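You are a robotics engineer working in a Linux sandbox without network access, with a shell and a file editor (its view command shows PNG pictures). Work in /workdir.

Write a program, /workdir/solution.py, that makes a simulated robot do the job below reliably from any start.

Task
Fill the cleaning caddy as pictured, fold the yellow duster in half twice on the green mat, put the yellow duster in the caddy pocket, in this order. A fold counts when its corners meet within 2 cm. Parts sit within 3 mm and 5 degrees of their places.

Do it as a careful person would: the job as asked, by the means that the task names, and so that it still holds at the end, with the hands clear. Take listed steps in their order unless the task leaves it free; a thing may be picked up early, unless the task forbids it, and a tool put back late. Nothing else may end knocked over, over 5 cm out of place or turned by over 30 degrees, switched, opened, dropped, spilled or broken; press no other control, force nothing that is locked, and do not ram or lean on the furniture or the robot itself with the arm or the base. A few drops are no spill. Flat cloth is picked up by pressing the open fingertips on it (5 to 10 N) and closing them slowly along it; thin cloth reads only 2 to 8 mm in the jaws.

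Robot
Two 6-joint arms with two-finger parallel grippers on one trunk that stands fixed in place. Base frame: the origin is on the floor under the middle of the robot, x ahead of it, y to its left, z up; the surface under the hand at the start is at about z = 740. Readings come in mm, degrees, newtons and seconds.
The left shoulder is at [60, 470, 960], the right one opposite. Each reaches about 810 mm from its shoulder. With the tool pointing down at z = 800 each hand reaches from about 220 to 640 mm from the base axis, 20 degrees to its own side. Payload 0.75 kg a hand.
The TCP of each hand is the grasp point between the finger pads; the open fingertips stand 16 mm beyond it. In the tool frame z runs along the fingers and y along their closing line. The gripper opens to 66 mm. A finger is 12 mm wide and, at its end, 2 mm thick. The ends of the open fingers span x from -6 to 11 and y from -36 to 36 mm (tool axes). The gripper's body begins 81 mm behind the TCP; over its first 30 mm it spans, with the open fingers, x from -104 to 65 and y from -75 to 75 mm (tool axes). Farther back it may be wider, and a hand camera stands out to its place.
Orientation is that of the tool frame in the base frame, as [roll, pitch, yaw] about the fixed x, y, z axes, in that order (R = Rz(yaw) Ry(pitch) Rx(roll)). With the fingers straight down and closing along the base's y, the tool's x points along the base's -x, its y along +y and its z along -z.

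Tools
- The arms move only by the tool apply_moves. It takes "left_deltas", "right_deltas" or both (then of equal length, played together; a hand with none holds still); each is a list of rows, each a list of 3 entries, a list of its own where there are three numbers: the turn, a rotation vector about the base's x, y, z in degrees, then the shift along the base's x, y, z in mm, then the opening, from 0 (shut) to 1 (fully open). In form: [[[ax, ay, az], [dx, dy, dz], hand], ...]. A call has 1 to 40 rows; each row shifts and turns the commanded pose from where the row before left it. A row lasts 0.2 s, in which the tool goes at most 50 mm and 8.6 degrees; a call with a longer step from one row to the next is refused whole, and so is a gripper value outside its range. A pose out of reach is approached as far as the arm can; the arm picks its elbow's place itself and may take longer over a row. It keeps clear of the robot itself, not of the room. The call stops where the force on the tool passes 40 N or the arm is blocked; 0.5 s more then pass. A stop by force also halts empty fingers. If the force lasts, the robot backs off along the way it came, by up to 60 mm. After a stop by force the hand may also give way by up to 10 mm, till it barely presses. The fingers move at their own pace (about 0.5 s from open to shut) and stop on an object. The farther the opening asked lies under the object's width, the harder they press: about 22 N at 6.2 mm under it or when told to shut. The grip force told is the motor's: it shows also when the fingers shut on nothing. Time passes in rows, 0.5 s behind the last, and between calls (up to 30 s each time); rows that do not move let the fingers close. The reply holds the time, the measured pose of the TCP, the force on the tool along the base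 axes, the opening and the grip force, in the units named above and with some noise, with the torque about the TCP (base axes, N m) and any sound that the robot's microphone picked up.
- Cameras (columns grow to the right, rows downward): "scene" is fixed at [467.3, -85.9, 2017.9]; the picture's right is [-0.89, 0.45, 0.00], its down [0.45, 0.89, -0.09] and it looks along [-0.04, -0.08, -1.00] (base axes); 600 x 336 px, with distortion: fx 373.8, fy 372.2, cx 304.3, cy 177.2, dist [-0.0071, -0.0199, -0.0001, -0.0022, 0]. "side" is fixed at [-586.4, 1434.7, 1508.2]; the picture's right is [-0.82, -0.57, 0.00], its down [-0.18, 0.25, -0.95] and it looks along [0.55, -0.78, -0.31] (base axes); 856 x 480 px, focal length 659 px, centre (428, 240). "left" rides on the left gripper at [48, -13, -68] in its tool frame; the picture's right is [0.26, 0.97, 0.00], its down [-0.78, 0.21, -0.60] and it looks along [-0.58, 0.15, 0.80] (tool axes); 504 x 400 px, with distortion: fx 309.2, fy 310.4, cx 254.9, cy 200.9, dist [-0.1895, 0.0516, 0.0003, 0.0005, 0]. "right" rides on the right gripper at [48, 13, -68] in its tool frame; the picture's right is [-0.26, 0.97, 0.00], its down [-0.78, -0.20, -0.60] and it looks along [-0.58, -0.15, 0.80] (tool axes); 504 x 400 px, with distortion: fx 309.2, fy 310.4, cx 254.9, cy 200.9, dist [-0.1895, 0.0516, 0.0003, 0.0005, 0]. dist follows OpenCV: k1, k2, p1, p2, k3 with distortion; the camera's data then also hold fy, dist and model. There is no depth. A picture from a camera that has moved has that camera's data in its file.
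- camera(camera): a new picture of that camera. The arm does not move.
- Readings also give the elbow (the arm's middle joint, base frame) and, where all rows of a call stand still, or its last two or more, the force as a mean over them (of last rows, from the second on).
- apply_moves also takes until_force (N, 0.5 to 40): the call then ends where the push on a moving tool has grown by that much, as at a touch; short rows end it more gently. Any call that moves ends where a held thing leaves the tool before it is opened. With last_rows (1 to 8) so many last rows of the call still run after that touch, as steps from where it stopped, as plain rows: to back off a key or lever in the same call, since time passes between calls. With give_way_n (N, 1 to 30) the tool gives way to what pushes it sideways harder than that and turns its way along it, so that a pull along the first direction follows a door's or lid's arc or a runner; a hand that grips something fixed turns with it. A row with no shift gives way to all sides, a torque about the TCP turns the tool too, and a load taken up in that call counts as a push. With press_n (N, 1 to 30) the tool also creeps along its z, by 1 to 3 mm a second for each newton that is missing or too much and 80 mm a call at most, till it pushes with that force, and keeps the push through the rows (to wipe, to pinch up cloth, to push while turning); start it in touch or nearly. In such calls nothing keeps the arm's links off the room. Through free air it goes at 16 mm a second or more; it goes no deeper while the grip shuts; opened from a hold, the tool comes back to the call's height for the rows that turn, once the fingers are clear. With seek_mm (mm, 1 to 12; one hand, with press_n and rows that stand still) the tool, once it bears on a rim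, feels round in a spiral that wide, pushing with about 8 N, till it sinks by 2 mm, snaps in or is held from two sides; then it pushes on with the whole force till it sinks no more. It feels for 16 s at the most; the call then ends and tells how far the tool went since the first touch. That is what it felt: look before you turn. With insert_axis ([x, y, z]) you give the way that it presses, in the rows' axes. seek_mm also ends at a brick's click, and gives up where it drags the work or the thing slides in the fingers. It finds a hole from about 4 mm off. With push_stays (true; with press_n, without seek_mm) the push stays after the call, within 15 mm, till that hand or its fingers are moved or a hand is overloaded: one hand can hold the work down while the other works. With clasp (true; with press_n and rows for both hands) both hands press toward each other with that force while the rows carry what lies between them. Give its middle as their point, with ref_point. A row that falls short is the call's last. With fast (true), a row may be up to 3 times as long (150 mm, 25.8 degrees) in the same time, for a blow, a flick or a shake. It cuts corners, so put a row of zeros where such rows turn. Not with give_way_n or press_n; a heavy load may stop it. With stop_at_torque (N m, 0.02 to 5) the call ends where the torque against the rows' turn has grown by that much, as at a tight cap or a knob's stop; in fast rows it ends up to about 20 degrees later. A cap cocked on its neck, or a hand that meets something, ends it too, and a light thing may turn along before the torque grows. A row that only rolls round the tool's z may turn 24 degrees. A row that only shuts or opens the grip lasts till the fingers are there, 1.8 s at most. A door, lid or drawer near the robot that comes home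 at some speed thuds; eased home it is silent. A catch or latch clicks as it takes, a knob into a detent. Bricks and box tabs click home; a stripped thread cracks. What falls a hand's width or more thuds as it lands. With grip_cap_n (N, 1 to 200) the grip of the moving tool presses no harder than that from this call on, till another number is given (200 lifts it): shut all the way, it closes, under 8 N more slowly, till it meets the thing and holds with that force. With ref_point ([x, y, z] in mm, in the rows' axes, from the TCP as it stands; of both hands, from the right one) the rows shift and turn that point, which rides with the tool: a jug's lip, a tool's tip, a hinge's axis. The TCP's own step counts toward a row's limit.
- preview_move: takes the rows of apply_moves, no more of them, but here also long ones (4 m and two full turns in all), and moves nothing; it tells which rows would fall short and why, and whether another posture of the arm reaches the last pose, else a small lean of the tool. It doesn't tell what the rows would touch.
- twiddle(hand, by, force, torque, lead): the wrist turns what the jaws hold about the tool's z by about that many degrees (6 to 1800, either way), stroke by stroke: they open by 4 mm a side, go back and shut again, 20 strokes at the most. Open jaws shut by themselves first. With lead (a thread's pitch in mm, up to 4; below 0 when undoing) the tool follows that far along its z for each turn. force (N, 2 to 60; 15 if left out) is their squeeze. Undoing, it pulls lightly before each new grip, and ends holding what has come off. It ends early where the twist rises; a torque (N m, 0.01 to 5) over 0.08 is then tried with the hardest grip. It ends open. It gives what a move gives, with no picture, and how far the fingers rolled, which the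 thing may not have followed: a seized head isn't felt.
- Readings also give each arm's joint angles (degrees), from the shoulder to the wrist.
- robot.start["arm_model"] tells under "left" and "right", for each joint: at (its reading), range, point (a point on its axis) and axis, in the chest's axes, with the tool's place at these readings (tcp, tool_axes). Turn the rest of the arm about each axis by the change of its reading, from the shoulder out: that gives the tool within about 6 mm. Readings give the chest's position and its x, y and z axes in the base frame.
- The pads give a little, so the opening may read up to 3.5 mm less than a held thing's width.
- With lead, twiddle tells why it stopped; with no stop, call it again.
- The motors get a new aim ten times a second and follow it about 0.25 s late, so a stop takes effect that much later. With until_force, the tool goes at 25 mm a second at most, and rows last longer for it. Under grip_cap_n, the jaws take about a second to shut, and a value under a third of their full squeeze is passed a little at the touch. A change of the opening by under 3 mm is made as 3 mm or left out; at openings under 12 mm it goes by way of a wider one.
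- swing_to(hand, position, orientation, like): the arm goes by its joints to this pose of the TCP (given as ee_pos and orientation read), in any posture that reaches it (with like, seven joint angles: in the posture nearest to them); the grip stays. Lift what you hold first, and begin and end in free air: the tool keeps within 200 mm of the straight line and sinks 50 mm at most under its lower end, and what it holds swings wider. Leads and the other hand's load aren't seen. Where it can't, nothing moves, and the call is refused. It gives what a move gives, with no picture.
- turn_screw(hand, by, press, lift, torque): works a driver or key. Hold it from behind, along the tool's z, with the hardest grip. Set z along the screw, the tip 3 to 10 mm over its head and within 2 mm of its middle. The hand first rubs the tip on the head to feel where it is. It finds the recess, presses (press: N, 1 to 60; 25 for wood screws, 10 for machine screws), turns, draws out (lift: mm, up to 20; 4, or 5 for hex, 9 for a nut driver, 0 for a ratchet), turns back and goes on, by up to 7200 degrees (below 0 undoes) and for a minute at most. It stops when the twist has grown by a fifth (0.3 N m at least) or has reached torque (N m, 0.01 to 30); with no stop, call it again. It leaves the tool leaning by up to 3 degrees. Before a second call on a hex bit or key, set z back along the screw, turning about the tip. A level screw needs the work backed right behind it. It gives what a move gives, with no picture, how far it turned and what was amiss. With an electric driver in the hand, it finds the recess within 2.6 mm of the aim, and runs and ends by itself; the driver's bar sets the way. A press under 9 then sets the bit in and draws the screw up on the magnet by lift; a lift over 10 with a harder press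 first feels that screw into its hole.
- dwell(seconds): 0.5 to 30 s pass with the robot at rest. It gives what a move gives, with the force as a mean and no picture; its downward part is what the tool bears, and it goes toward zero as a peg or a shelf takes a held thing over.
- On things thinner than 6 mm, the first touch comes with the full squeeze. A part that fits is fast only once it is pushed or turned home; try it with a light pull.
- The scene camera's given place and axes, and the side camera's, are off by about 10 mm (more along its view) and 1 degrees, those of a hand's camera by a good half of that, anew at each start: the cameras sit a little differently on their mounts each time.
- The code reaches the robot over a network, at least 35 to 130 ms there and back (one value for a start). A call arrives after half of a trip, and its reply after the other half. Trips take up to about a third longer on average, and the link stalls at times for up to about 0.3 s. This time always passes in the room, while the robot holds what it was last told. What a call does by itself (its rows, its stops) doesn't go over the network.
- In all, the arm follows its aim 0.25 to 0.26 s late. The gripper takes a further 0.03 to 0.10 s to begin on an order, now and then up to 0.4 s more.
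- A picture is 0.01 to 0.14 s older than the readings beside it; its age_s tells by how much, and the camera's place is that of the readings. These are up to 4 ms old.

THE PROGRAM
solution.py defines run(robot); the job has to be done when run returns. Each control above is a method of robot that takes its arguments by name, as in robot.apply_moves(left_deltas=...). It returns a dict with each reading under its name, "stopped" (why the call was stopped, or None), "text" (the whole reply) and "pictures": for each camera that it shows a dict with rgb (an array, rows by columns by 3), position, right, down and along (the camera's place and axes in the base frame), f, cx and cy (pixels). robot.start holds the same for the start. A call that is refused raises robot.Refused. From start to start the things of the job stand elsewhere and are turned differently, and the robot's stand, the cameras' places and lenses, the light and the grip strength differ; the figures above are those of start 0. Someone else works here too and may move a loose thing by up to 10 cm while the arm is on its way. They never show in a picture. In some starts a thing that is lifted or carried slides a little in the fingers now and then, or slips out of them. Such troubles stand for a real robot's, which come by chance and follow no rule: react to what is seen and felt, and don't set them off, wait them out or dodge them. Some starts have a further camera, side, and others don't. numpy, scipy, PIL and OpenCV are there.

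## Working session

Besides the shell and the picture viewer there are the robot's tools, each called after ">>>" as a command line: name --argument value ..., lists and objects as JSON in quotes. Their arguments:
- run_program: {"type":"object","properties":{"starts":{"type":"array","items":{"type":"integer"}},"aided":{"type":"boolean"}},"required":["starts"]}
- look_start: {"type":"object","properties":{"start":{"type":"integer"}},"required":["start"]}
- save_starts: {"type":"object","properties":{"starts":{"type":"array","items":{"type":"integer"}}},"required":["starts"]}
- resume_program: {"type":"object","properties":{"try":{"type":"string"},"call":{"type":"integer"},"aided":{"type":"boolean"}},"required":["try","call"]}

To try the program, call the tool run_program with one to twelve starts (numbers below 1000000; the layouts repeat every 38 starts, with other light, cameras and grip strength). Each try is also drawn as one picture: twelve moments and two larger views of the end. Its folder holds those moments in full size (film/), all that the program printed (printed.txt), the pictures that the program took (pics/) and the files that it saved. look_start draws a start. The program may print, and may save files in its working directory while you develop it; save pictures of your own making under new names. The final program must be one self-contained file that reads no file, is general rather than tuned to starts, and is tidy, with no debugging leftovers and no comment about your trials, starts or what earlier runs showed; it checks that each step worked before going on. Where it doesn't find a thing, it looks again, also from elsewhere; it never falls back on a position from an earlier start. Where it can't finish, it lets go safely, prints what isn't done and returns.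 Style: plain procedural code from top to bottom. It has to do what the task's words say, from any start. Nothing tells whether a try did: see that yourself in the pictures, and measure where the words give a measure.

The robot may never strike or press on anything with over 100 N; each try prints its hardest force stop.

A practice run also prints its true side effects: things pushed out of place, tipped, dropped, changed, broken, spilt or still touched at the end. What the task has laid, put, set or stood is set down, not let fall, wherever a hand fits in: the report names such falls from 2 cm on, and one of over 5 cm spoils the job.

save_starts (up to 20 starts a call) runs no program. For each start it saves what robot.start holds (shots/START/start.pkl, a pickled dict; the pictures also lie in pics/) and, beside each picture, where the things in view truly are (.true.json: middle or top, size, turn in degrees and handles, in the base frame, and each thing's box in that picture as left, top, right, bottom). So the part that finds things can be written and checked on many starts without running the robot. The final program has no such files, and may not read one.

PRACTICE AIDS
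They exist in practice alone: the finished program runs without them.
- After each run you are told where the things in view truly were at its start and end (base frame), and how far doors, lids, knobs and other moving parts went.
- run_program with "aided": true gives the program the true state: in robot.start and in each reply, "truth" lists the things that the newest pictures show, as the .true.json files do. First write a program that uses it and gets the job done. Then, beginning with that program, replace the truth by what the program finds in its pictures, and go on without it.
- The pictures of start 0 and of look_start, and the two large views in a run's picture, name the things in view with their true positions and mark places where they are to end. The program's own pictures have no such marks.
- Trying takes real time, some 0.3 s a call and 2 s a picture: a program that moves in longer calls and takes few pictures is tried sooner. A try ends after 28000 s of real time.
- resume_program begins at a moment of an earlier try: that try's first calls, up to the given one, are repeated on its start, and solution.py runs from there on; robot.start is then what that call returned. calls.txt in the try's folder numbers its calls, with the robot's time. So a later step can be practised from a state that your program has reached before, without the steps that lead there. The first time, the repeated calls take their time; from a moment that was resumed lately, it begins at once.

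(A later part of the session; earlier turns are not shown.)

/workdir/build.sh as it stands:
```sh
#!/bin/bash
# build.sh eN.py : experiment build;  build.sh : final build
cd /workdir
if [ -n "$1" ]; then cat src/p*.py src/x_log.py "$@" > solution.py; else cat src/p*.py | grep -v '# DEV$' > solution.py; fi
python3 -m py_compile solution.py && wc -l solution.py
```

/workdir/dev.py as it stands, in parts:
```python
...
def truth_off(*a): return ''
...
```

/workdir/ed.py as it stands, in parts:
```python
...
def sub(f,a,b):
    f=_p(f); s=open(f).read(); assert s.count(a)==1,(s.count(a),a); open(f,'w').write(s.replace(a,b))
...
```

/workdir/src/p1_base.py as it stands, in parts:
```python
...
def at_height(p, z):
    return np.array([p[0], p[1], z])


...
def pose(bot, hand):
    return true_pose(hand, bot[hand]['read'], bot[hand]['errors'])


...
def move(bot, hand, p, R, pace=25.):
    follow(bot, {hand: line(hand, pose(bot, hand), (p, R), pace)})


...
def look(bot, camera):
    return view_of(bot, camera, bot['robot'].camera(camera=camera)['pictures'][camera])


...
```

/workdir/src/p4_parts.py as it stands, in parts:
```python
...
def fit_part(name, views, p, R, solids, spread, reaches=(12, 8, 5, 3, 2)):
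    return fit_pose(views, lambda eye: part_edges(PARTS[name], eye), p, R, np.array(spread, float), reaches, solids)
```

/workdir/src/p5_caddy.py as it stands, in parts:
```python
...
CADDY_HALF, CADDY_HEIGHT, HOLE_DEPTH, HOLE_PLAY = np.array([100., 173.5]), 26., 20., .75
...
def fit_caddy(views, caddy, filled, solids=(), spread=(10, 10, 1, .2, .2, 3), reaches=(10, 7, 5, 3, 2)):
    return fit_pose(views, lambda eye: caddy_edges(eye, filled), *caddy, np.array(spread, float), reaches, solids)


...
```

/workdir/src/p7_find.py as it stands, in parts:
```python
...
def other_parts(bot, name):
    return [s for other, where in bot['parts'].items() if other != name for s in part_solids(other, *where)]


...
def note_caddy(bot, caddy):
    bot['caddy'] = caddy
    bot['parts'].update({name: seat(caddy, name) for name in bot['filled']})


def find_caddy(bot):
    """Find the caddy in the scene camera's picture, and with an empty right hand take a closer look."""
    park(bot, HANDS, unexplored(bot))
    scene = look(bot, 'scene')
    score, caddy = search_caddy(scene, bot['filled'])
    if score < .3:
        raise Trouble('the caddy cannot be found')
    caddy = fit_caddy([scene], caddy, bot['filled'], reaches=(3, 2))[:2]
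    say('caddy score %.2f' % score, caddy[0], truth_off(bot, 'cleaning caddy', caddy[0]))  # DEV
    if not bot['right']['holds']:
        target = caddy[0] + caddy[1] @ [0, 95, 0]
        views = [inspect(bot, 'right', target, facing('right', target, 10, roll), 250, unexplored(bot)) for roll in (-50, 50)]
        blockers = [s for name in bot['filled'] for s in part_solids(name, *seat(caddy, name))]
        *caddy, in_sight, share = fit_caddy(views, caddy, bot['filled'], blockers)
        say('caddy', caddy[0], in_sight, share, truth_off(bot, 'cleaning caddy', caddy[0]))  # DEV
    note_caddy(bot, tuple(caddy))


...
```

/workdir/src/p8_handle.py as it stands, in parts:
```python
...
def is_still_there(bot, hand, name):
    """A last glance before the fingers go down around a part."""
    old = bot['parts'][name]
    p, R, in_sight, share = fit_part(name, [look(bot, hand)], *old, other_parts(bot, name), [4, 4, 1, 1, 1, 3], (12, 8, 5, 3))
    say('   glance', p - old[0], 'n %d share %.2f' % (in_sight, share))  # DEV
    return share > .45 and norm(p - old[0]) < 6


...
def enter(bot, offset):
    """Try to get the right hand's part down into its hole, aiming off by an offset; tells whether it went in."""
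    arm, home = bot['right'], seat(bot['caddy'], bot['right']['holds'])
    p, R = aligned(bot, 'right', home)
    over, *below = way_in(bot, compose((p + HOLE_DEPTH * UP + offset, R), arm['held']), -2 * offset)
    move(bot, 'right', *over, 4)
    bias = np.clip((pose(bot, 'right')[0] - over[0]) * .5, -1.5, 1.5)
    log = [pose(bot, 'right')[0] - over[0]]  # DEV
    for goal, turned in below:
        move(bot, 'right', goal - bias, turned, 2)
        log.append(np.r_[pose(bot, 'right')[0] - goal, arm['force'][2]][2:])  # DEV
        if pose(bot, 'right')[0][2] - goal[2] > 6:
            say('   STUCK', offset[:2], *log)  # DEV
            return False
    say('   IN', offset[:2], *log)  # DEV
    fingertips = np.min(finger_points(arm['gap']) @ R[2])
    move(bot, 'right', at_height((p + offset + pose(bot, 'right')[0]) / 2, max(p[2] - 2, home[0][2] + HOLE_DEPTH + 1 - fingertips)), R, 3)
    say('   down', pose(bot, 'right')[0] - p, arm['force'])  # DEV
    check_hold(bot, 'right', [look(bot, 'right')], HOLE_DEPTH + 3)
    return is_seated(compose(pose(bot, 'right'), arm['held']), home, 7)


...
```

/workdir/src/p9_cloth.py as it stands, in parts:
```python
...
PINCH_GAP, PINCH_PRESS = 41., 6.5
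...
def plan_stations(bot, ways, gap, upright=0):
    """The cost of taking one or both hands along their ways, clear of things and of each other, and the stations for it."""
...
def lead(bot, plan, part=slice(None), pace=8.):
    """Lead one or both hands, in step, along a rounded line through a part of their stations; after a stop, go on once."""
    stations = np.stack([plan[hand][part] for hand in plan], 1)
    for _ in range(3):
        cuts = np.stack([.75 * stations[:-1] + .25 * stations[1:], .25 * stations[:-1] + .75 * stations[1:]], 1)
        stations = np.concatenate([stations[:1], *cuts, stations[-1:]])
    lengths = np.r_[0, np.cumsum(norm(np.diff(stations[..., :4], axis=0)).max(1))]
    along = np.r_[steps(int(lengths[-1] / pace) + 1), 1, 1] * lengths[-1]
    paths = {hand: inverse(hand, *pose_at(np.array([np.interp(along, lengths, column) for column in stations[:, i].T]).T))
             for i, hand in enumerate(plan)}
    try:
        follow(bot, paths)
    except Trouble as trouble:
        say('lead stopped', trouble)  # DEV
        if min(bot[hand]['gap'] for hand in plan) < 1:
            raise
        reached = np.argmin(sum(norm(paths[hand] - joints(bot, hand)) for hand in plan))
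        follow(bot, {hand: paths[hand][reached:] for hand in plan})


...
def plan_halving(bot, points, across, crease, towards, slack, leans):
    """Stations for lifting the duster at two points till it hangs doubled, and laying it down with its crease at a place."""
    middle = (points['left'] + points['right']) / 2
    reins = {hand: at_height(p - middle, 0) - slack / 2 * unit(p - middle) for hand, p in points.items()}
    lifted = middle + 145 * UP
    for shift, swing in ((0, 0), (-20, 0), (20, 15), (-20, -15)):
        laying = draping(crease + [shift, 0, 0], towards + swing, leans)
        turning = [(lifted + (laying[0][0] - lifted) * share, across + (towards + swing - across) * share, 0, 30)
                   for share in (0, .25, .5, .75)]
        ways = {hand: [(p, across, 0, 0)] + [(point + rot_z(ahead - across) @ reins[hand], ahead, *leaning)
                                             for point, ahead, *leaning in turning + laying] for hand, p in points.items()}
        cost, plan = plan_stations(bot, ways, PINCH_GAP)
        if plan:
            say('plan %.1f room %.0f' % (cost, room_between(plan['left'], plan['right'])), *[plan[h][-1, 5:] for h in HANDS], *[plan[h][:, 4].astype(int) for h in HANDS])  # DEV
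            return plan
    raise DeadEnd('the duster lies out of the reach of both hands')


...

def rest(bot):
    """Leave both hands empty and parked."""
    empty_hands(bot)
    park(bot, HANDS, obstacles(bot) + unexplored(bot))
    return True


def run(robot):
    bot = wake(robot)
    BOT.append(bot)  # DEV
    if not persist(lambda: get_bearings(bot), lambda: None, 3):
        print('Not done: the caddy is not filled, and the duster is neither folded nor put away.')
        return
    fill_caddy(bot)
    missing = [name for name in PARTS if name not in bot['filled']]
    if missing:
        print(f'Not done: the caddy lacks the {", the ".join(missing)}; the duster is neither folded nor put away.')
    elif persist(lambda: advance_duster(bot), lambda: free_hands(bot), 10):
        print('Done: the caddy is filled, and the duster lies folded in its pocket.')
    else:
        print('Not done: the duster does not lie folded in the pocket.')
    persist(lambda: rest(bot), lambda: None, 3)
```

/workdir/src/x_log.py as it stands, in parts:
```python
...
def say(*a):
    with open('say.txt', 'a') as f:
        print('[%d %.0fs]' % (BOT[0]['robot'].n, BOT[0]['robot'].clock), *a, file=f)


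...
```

```bash
cd /workdir; cat > /tmp/ed1.py <<'EOF'
from ed import *
import re
f='src/p7_find.py'
sub(f,"""        *caddy, in_sight, share = fit_caddy(views, caddy, bot['filled'], blockers)
        say('caddy', caddy[0], in_sight, share, truth_off(bot, 'cleaning caddy', caddy[0]))  # DEV
    note_caddy(bot, tuple(caddy))""","""        caddy = fit_caddy(views, caddy, bot['filled'], blockers)[:2]
        say('caddy', caddy[0], truth_off(bot, 'cleaning caddy', caddy[0]))  # DEV
    note_caddy(bot, caddy)""")
f='src/p8_handle.py'
sub(f,"""    p, R, in_sight, share = fit_part(name, [look(bot, hand)], *old, other_parts(bot, name), [4, 4, 1, 1, 1, 3], (12, 8, 5, 3))
    say('   glance', p - old[0], 'n %d share %.2f' % (in_sight, share))  # DEV""","""    p, _, _, share = fit_part(name, [look(bot, hand)], *old, other_parts(bot, name), [4, 4, 1, 1, 1, 3], (12, 8, 5, 3))
    say('   glance', p - old[0], 'share %.2f' % share)  # DEV""")
sub(f,"""    move(bot, 'right', at_height((p + offset + pose(bot, 'right')[0]) / 2, max(p[2] - 2, home[0][2] + HOLE_DEPTH + 1 - fingertips)), R, 3)
""","""    lowest = max(p[2] - 2, home[0][2] + HOLE_DEPTH + 1 - fingertips)
    move(bot, 'right', at_height((p + offset + pose(bot, 'right')[0]) / 2, lowest), R, 3)
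""")
f='src/p9_cloth.py'
sub(f,"""        cost, plan = plan_stations(bot, ways, PINCH_GAP)
        if plan:
            say('plan %.1f room %.0f' % (cost, room_between""","""        plan = plan_stations(bot, ways, PINCH_GAP)[1]
        if plan:
            say('plan room %.0f' % (room_between""")
s=open(f).read()
s=re.sub(r'\blead\(bot', 'guide(bot', s)
s=s.replace('"""Lead one or both hands, in step,','"""Guide one or both hands, in step,')
s=s.replace('def rest(bot)','def finish(bot)').replace('lambda: rest(bot)','lambda: finish(bot)')
open(f,'w').write(s)
EOF
PYTHONPATH=. python3 /tmp/ed1.py; ./build.sh; python3 t_static.py; grep -n "guide(\|finish(" src/*.py; cat e0.py; cat src/p2_calib.py src/p3_room.py
```

```text
2028 solution.py
dups []
unused top ['run']
undefined top hand
long []
debug []
src/p9_cloth.py:114:def guide(bot, plan, part=slice(None), pace=8.):
src/p9_cloth.py:225:    guide(bot, plan, slice(6), 9)
src/p9_cloth.py:226:    guide(bot, plan, slice(5, None), 7)
src/p9_cloth.py:301:    guide(bot, plan, slice(2))
src/p9_cloth.py:308:        guide(bot, {'right': plan['right'][1::-1] + np.r_[6 * UP - 10 * outward, 0, 0, 0, 0]})
src/p9_cloth.py:311:    guide(bot, plan, slice(1, 8), 10)
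src/p9_cloth.py:314:    guide(bot, plan, slice(7, None), 7)
src/p9_cloth.py:348:def finish(bot):
src/p9_cloth.py:369:    persist(lambda: finish(bot), lambda: None, 3)



# ---------------------------------------------------------------- the mat, and calibrating the arms on it

MAT_HALF, MAT_TOP = np.array([180., 190.]), TABLE + 2
MAT_COLOUR = np.array([.59, 1., .70])


def ratios(rgb):
    return (rgb[..., 0] + 1) / (rgb[..., 1] + 1), (rgb[..., 2] + 1) / (rgb[..., 1] + 1)


def is_mat(rgb):
    red, blue = ratios(rgb)
    return (red > .35) & (red < .8) & (blue > .5) & (blue < .9) & (rgb[..., 1] > 35)


def is_duster(rgb):
    red, blue = ratios(rgb)
    return (red > 1.05) & (red < 1.6) & (blue < .42) & (rgb[..., 0] > 60)


def is_wood(rgb):
    red, blue = ratios(rgb)
    return (red > 1.1) & (red < 1.5) & (blue > .45) & (blue < .82) & (rgb[..., 0] > 60)


def ground(low, high, step, z):
    """A level grid of points."""
    x, y = np.meshgrid(np.arange(low[0], high[0], step), np.arange(low[1], high[1], step), indexing='ij')
    return np.stack([x, y, np.full_like(x, z, dtype=float)], -1)


def find_mat(views):
    """The mat's middle and turn (x, y, angle), to a centimetre or two, or None."""
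    grid = ground((100, -600), (900, 500), 5., MAT_TOP)
    votes = np.zeros(grid.shape[:2], np.float32)
    for view in views:
        rgb = sample(view['rgb'], project(view, grid))
        votes += 1. * (is_mat(rgb) | is_duster(rgb)) - is_wood(rgb)
    votes = np.sign(votes)
    around = ground((-300, -300), (301, 301), 5., 0)
    best = (0, None)
    for angle in range(-30, 31, 3):
        outside = np.max(np.abs(around @ rot_z(angle))[..., :2] - MAT_HALF, -1)
        kernel = (1. * (outside < 0) - ((outside > 0) & (outside < 35))).astype(np.float32)
        score = cv2.filter2D(votes, -1, kernel, borderType=cv2.BORDER_CONSTANT) / np.sum(outside < 0)
        if score.max() > max(best[0], .7):
            best = (score.max(), np.r_[grid[np.unravel_index(score.argmax(), score.shape)][:2], angle])
    return best[1]


def mat_outline(view):
    """Rays to where the mat meets the table in a picture, and rays to points just outside these."""
    rgb = view['rgb']
    green = rgb[..., 1] - rgb[..., 0]
    mask = cv2.morphologyEx(is_mat(rgb).astype(np.uint8), cv2.MORPH_OPEN, np.ones((3, 3)))
    contours = cv2.findContours(mask, cv2.RETR_LIST, cv2.CHAIN_APPROX_NONE)[0]
    pixels = np.concatenate([np.ones((1, 2))] + [c[::3, 0] for c in contours if len(c) > 60])
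    smooth = cv2.GaussianBlur(green, (0, 0), 2)
    out = -unit(sample(np.dstack([cv2.Sobel(smooth, -1, 1, 0), cv2.Sobel(smooth, -1, 0, 1)]), pixels))
    across = np.arange(-4, 5.1, .5)
    colours = sample(rgb, pixels[:, None] + out[:, None] * across[:, None])
    good = is_mat(colours[:, 1]) & is_mat(colours[:, 3]) & is_wood(colours[:, -1]) & is_wood(colours[:, -3])
    profile = colours[..., 1] - colours[..., 0]
    share = (profile - profile[:, -2:-1]) / np.maximum(profile[:, 1:2] - profile[:, -2:-1], 1)
    pixels = pixels + out * (across[0] - .25 + .5 * np.clip(share, 0, 1).sum(1))[:, None]
    return rays(view, pixels)[good], rays(view, pixels + out)[good]


def mat_misfit(p, R, outline, mat, sides=None):
    """How far, as an angle seen from a camera, the outline lies from the mat's sides; and which sides these are."""
    frame, middle = rot_z(mat[2]), np.r_[mat[:2], 0]
    normals = np.array([[1., 0], [0, 1], [-1, 0], [0, -1]])
    p, R = (p - middle) @ frame, frame.T @ R
    points = on_level(p, outline[0] @ R.T, MAT_TOP)
    if sides is None:
        outward = on_level(p, outline[1] @ R.T, MAT_TOP) - points
        beyond = points[:, :2] @ normals.T - np.tile(MAT_HALF, 2)
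        sides = np.argmin(np.abs(beyond) + 300 * (unit(outward[:, :2]) @ normals.T < .3), 1)
    half = MAT_HALF[sides % 2]
    sees_flank = normals[sides] @ p[:2] > half
    points = on_level(p, outline[0] @ R.T, np.where(sees_flank, TABLE, MAT_TOP))
    return (np.sum(points[:, :2] * normals[sides], 1) - half) / norm(points - p), sides


def calibrate(bot, views, mat):
    """Fit both arms' joint and camera errors, and the mat's place, to the mat's outline in the hands' pictures."""
    outlines = [mat_outline(view) for view in views]
    spread = np.r_[ERROR_SPREAD, ERROR_SPREAD, 50, 50, 5]
    prior = np.r_[0 * ERROR_SPREAD, 0 * ERROR_SPREAD, mat]
    x = np.r_[bot['left']['errors'], bot['right']['errors'], mat]

    def misfits(x, sides):
        found = []
        for view, outline, side in zip(views, outlines, sides):
            errors = x[:-3].reshape(2, -1)[HANDS.index(view['camera'])]
            found.append(mat_misfit(*camera_pose(view['camera'], view['read'], errors), outline, x[-3:], side))
        return np.concatenate([f[0] for f in found]) * 310, [f[1] for f in found]

    for tolerance in (20, 15, 10, 7, 5, 3, 2, 1.5, 1, 1, .7, .7, .7):
        sides = misfits(x, [None] * len(views))[1]
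        x = refine(lambda x: misfits(x, sides)[0], x, prior, spread, tolerance, 1.)
    (bot['left']['errors'], bot['right']['errors']), bot['mat'] = x[:-3].reshape(2, -1), x[-3:]
    for view in views:
        place_camera(view, bot[view['camera']]['errors'])
    return np.abs(misfits(x, sides)[0])


def balance_colours(bot, views):
    """Take each camera's colour cast off its pictures, these and all later ones, going by the mat's green."""
    for camera in {view['camera'] for view in views}:
        mine = [view for view in views if view['camera'] == camera]
        green = np.concatenate([view['rgb'][is_mat(view['rgb'])] for view in mine])
        gains = np.float32(MAT_COLOUR / np.median(green / green[:, 1:2], 0))
        bot['gains'][camera] = bot['gains'].get(camera, 1) * gains
        for view in mine:
            view['rgb'] *= gains


def align_scene_camera(bot, view):
    """Correct the scene camera's given pose so that it sees the mat where the hands found it."""
    outline, x, spread = mat_outline(view), np.zeros(6), np.array([10., 10, 15, 1, 1, 1])

    def misfits(x, sides=None):
        return mat_misfit(view['p'] + x[:3], turn(x[3:]) @ view['R'], outline, bot['mat'], sides)

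    for tolerance in (20, 10, 5, 3, 2, 1, .7, .5, .5):
        sides = misfits(x)[1]
        x = refine(lambda x: misfits(x, sides)[0] * view['f'][0], x, np.zeros(6), spread, tolerance, .7)
    bot['scene'] = view['p'], view['R'] = view['p'] + x[:3], turn(x[3:]) @ view['R']


# ---------------------------------------------------------------- keeping clear of things

def box_points(low, high, spacing):
    axes = [np.linspace(a, b, int(np.ceil((b - a) / spacing)) + 1) for a, b in zip(low, high)]
    points = np.stack(np.meshgrid(*axes), -1).reshape(-1, 3)
    return points[np.any((points == low) | (points == high), 1)]


def finger_points(gap):
    """Points on both fingers, in the tool frame."""
    back = np.array([0., 6, 12, 20, 28, 37, 46, 56, 66, 80])
    low, high = np.maximum(-3.5 - .3 * back, -24), np.minimum(8.5 + .3 * back, 30)
    return np.concatenate([(low + (high - low) * along, side * (gap / 2 + out * (2 + .28 * back)), 16 - back)
                           for side in (-1, 1) for out in (0, 1) for along in (0, .5, 1)], 1).T


def body_points(hand):
    """Points on the gripper's rail, motor and cameras and on the wrist, in the tool frame."""
    camera = CAMERA_AT[hand] + [4, 0, -6]
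    return np.concatenate([box_points([-20, -75, -108], [20, 75, -81], 15), box_points(camera - 14, camera + 14, 14),
                           box_points([-104, -24, -140], [-50, 24, -88], 18),
                           box_points([-30, -32, -230], [30, 32, -110], 32)])


BODY = {hand: body_points(hand) for hand in HANDS}


def solid(centre, half, R=np.eye(3), is_round=False):
    return {'centre': np.array(centre, float), 'half': np.array(half, float), 'R': R, 'round': is_round}


def distance_to(solids, points):
    """How far each point is from the nearest of these boxes and cylinders."""
    flat = np.ascontiguousarray(points.reshape(-1, 3).T)
    least = np.full(flat.shape[1], np.inf)
    for s in solids:
        over = np.abs(s['R'].T @ flat - (s['centre'] @ s['R'])[:, None])
        if s['round']:
            over[0] = np.sqrt(over[0] ** 2 + over[1] ** 2)
        over -= s['half'][:, None]
        least = np.minimum(least, np.sqrt(np.sum(np.maximum(over, 0) ** 2, 0)) + np.minimum(over.max(0), 0))
    return least.reshape(points.shape[:-1])


def furniture(bot):
    """The table, the robot's own stand, the leaflet behind the mat, and the synthesizer's end of the table."""
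    foot, frame = bot['leaflet']
    return [solid([500, 0, TABLE - 500], [2000, 2000, 500]), solid([0, 0, 640], [192, 800, 200]),
            solid(foot + frame @ [146, 0, 96], [84, 212, 153], frame @ rot_y(30)),
            solid(foot + frame @ [20, 1000, 0], [260, 290, 80], frame)]


def clearance(hand, p, R, gap, solids, load=()):
    points = np.concatenate([finger_points(gap), BODY[hand], np.reshape(load, (-1, 3))])
    return distance_to(solids, p + points @ R.T).min()


def path_clearance(hand, path, gap, solids, load=()):
    points = np.concatenate([finger_points(gap), BODY[hand], np.reshape(load, (-1, 3))])
    return distance_to(solids, np.array([p + points @ R.T for p, R in (forward(hand, q) for q in path)])).min()


def raised(hand, p, R, z):
    """The pose lifted to a height, and drawn towards the shoulder as far as the arm's reach demands."""
    p = at_height(p, max(p[2], z))
    for _ in range(40):
        if inverse(hand, p, R)[2] >= JOINT_LOW[2] - 1:
            break
        p = p + 5 * unit(at_height(SHOULDER[hand], p[2]) - p)
    return p, R


def route(bot, hand, p, R, solids, margin=20., pace=28.):
    """Joint angles that take a hand to a pose: directly if the way is free, else up, over and down."""
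    here, goal, gap, load = pose(bot, hand), (p, R), bot[hand]['gap'], bot[hand]['load']
    margin = min(margin, *(clearance(hand, *end, gap, solids, load) - 1.5 for end in (here, goal)))
    best = (-np.inf, None)
    for z, back in ((0, 0), (880, 0), (920, 0), (960, 0), (1000, 0), (1000, 70), (1060, 70), (1060, 160)):
        first, last = (raised(hand, end[0] + back * unit(at_height(SHOULDER[hand] - end[0], 0)), end[1], z)
                       for end in (here, goal))
        path = arc(hand, inverse(hand, *first), inverse(hand, *last), pace)
        if z:
            path = line(hand, here, first, pace) + path + line(hand, last, goal, pace)
        free = path_clearance(hand, path, gap, solids, load)
        if free > best[0]:
            best = (free, path)
        if free >= margin:
            break
    return best[1]


def unexplored(bot):
    """What the hands keep clear of while they don't know yet what stands on the table."""
    return furniture(bot) + [solid([500, 0, TABLE], [2000, 2000, 115])]


def parking_pose(hand):
    """A pose at a hand's own side, out of the other hand's way and out of the scene camera's view."""
    return SHOULDER[hand] + [210, -SENSE[hand] * 150, 60], tool_frame(-SENSE[hand] * 35)


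def park(bot, hands, solids):
    follow(bot, {hand: route(bot, hand, *parking_pose(hand), solids) for hand in hands})


def viewpoint(hand, target, distance, R):
    """The pose with this turn of the tool at which its camera sees the target just above the open fingertips."""
    return target - R @ (CAMERA_AT[hand] + distance * turn(CAMERA_TURN[hand]) @ unit(np.array([0, -.2, 1]))), R


def viewpoints(hand, target, distances, solids, steepness=.7, count=600, margin=25):
    """Poses within reach and clear of things from which a hand's camera looks down on the target."""
    rng, found = np.random.default_rng(0), []
    for _ in range(count):
        towards = heading(target - SHOULDER[hand]) + rng.uniform(-50, 50)
        R = tool_frame(towards, rng.uniform(-30, 60), rng.uniform(-170, 170))
        p, R = viewpoint(hand, target, rng.uniform(*distances), R)
        if (-unit(target - p - R @ CAMERA_AT[hand])[2] > steepness and joint_room(hand, p, R) > 5
                and clearance(hand, p, R, FULL_OPENING, solids) > margin):
            found.append((p, R))
    return found


def most_varied(hand, poses, count):
    """So many of the poses, as different in their joint angles as can be, in an order that is short to travel."""
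    q = np.array([inverse(hand, *candidate) for candidate in poses]) / [25, 25, 35, 40, 30, 80]
    chosen = [int(np.argmin(q[:, 5]))]
    while len(chosen) < min(count, len(poses)):
        chosen.append(int(np.argmax(norm(q[:, None] - q[chosen]).min(1))))
    return [poses[i] for i in sorted(chosen, key=lambda i: q[i, 5])]


def look_from(bot, hand, p, R, solids):
    path = route(bot, hand, p, R, solids)
    follow(bot, {hand: path + path[-1:] * 2}, {hand: [bot[hand]['grip']]})
    return look(bot, hand)
```

```bash
cd /workdir; ./build.sh e0.py
```

```text
2232 solution.py
```

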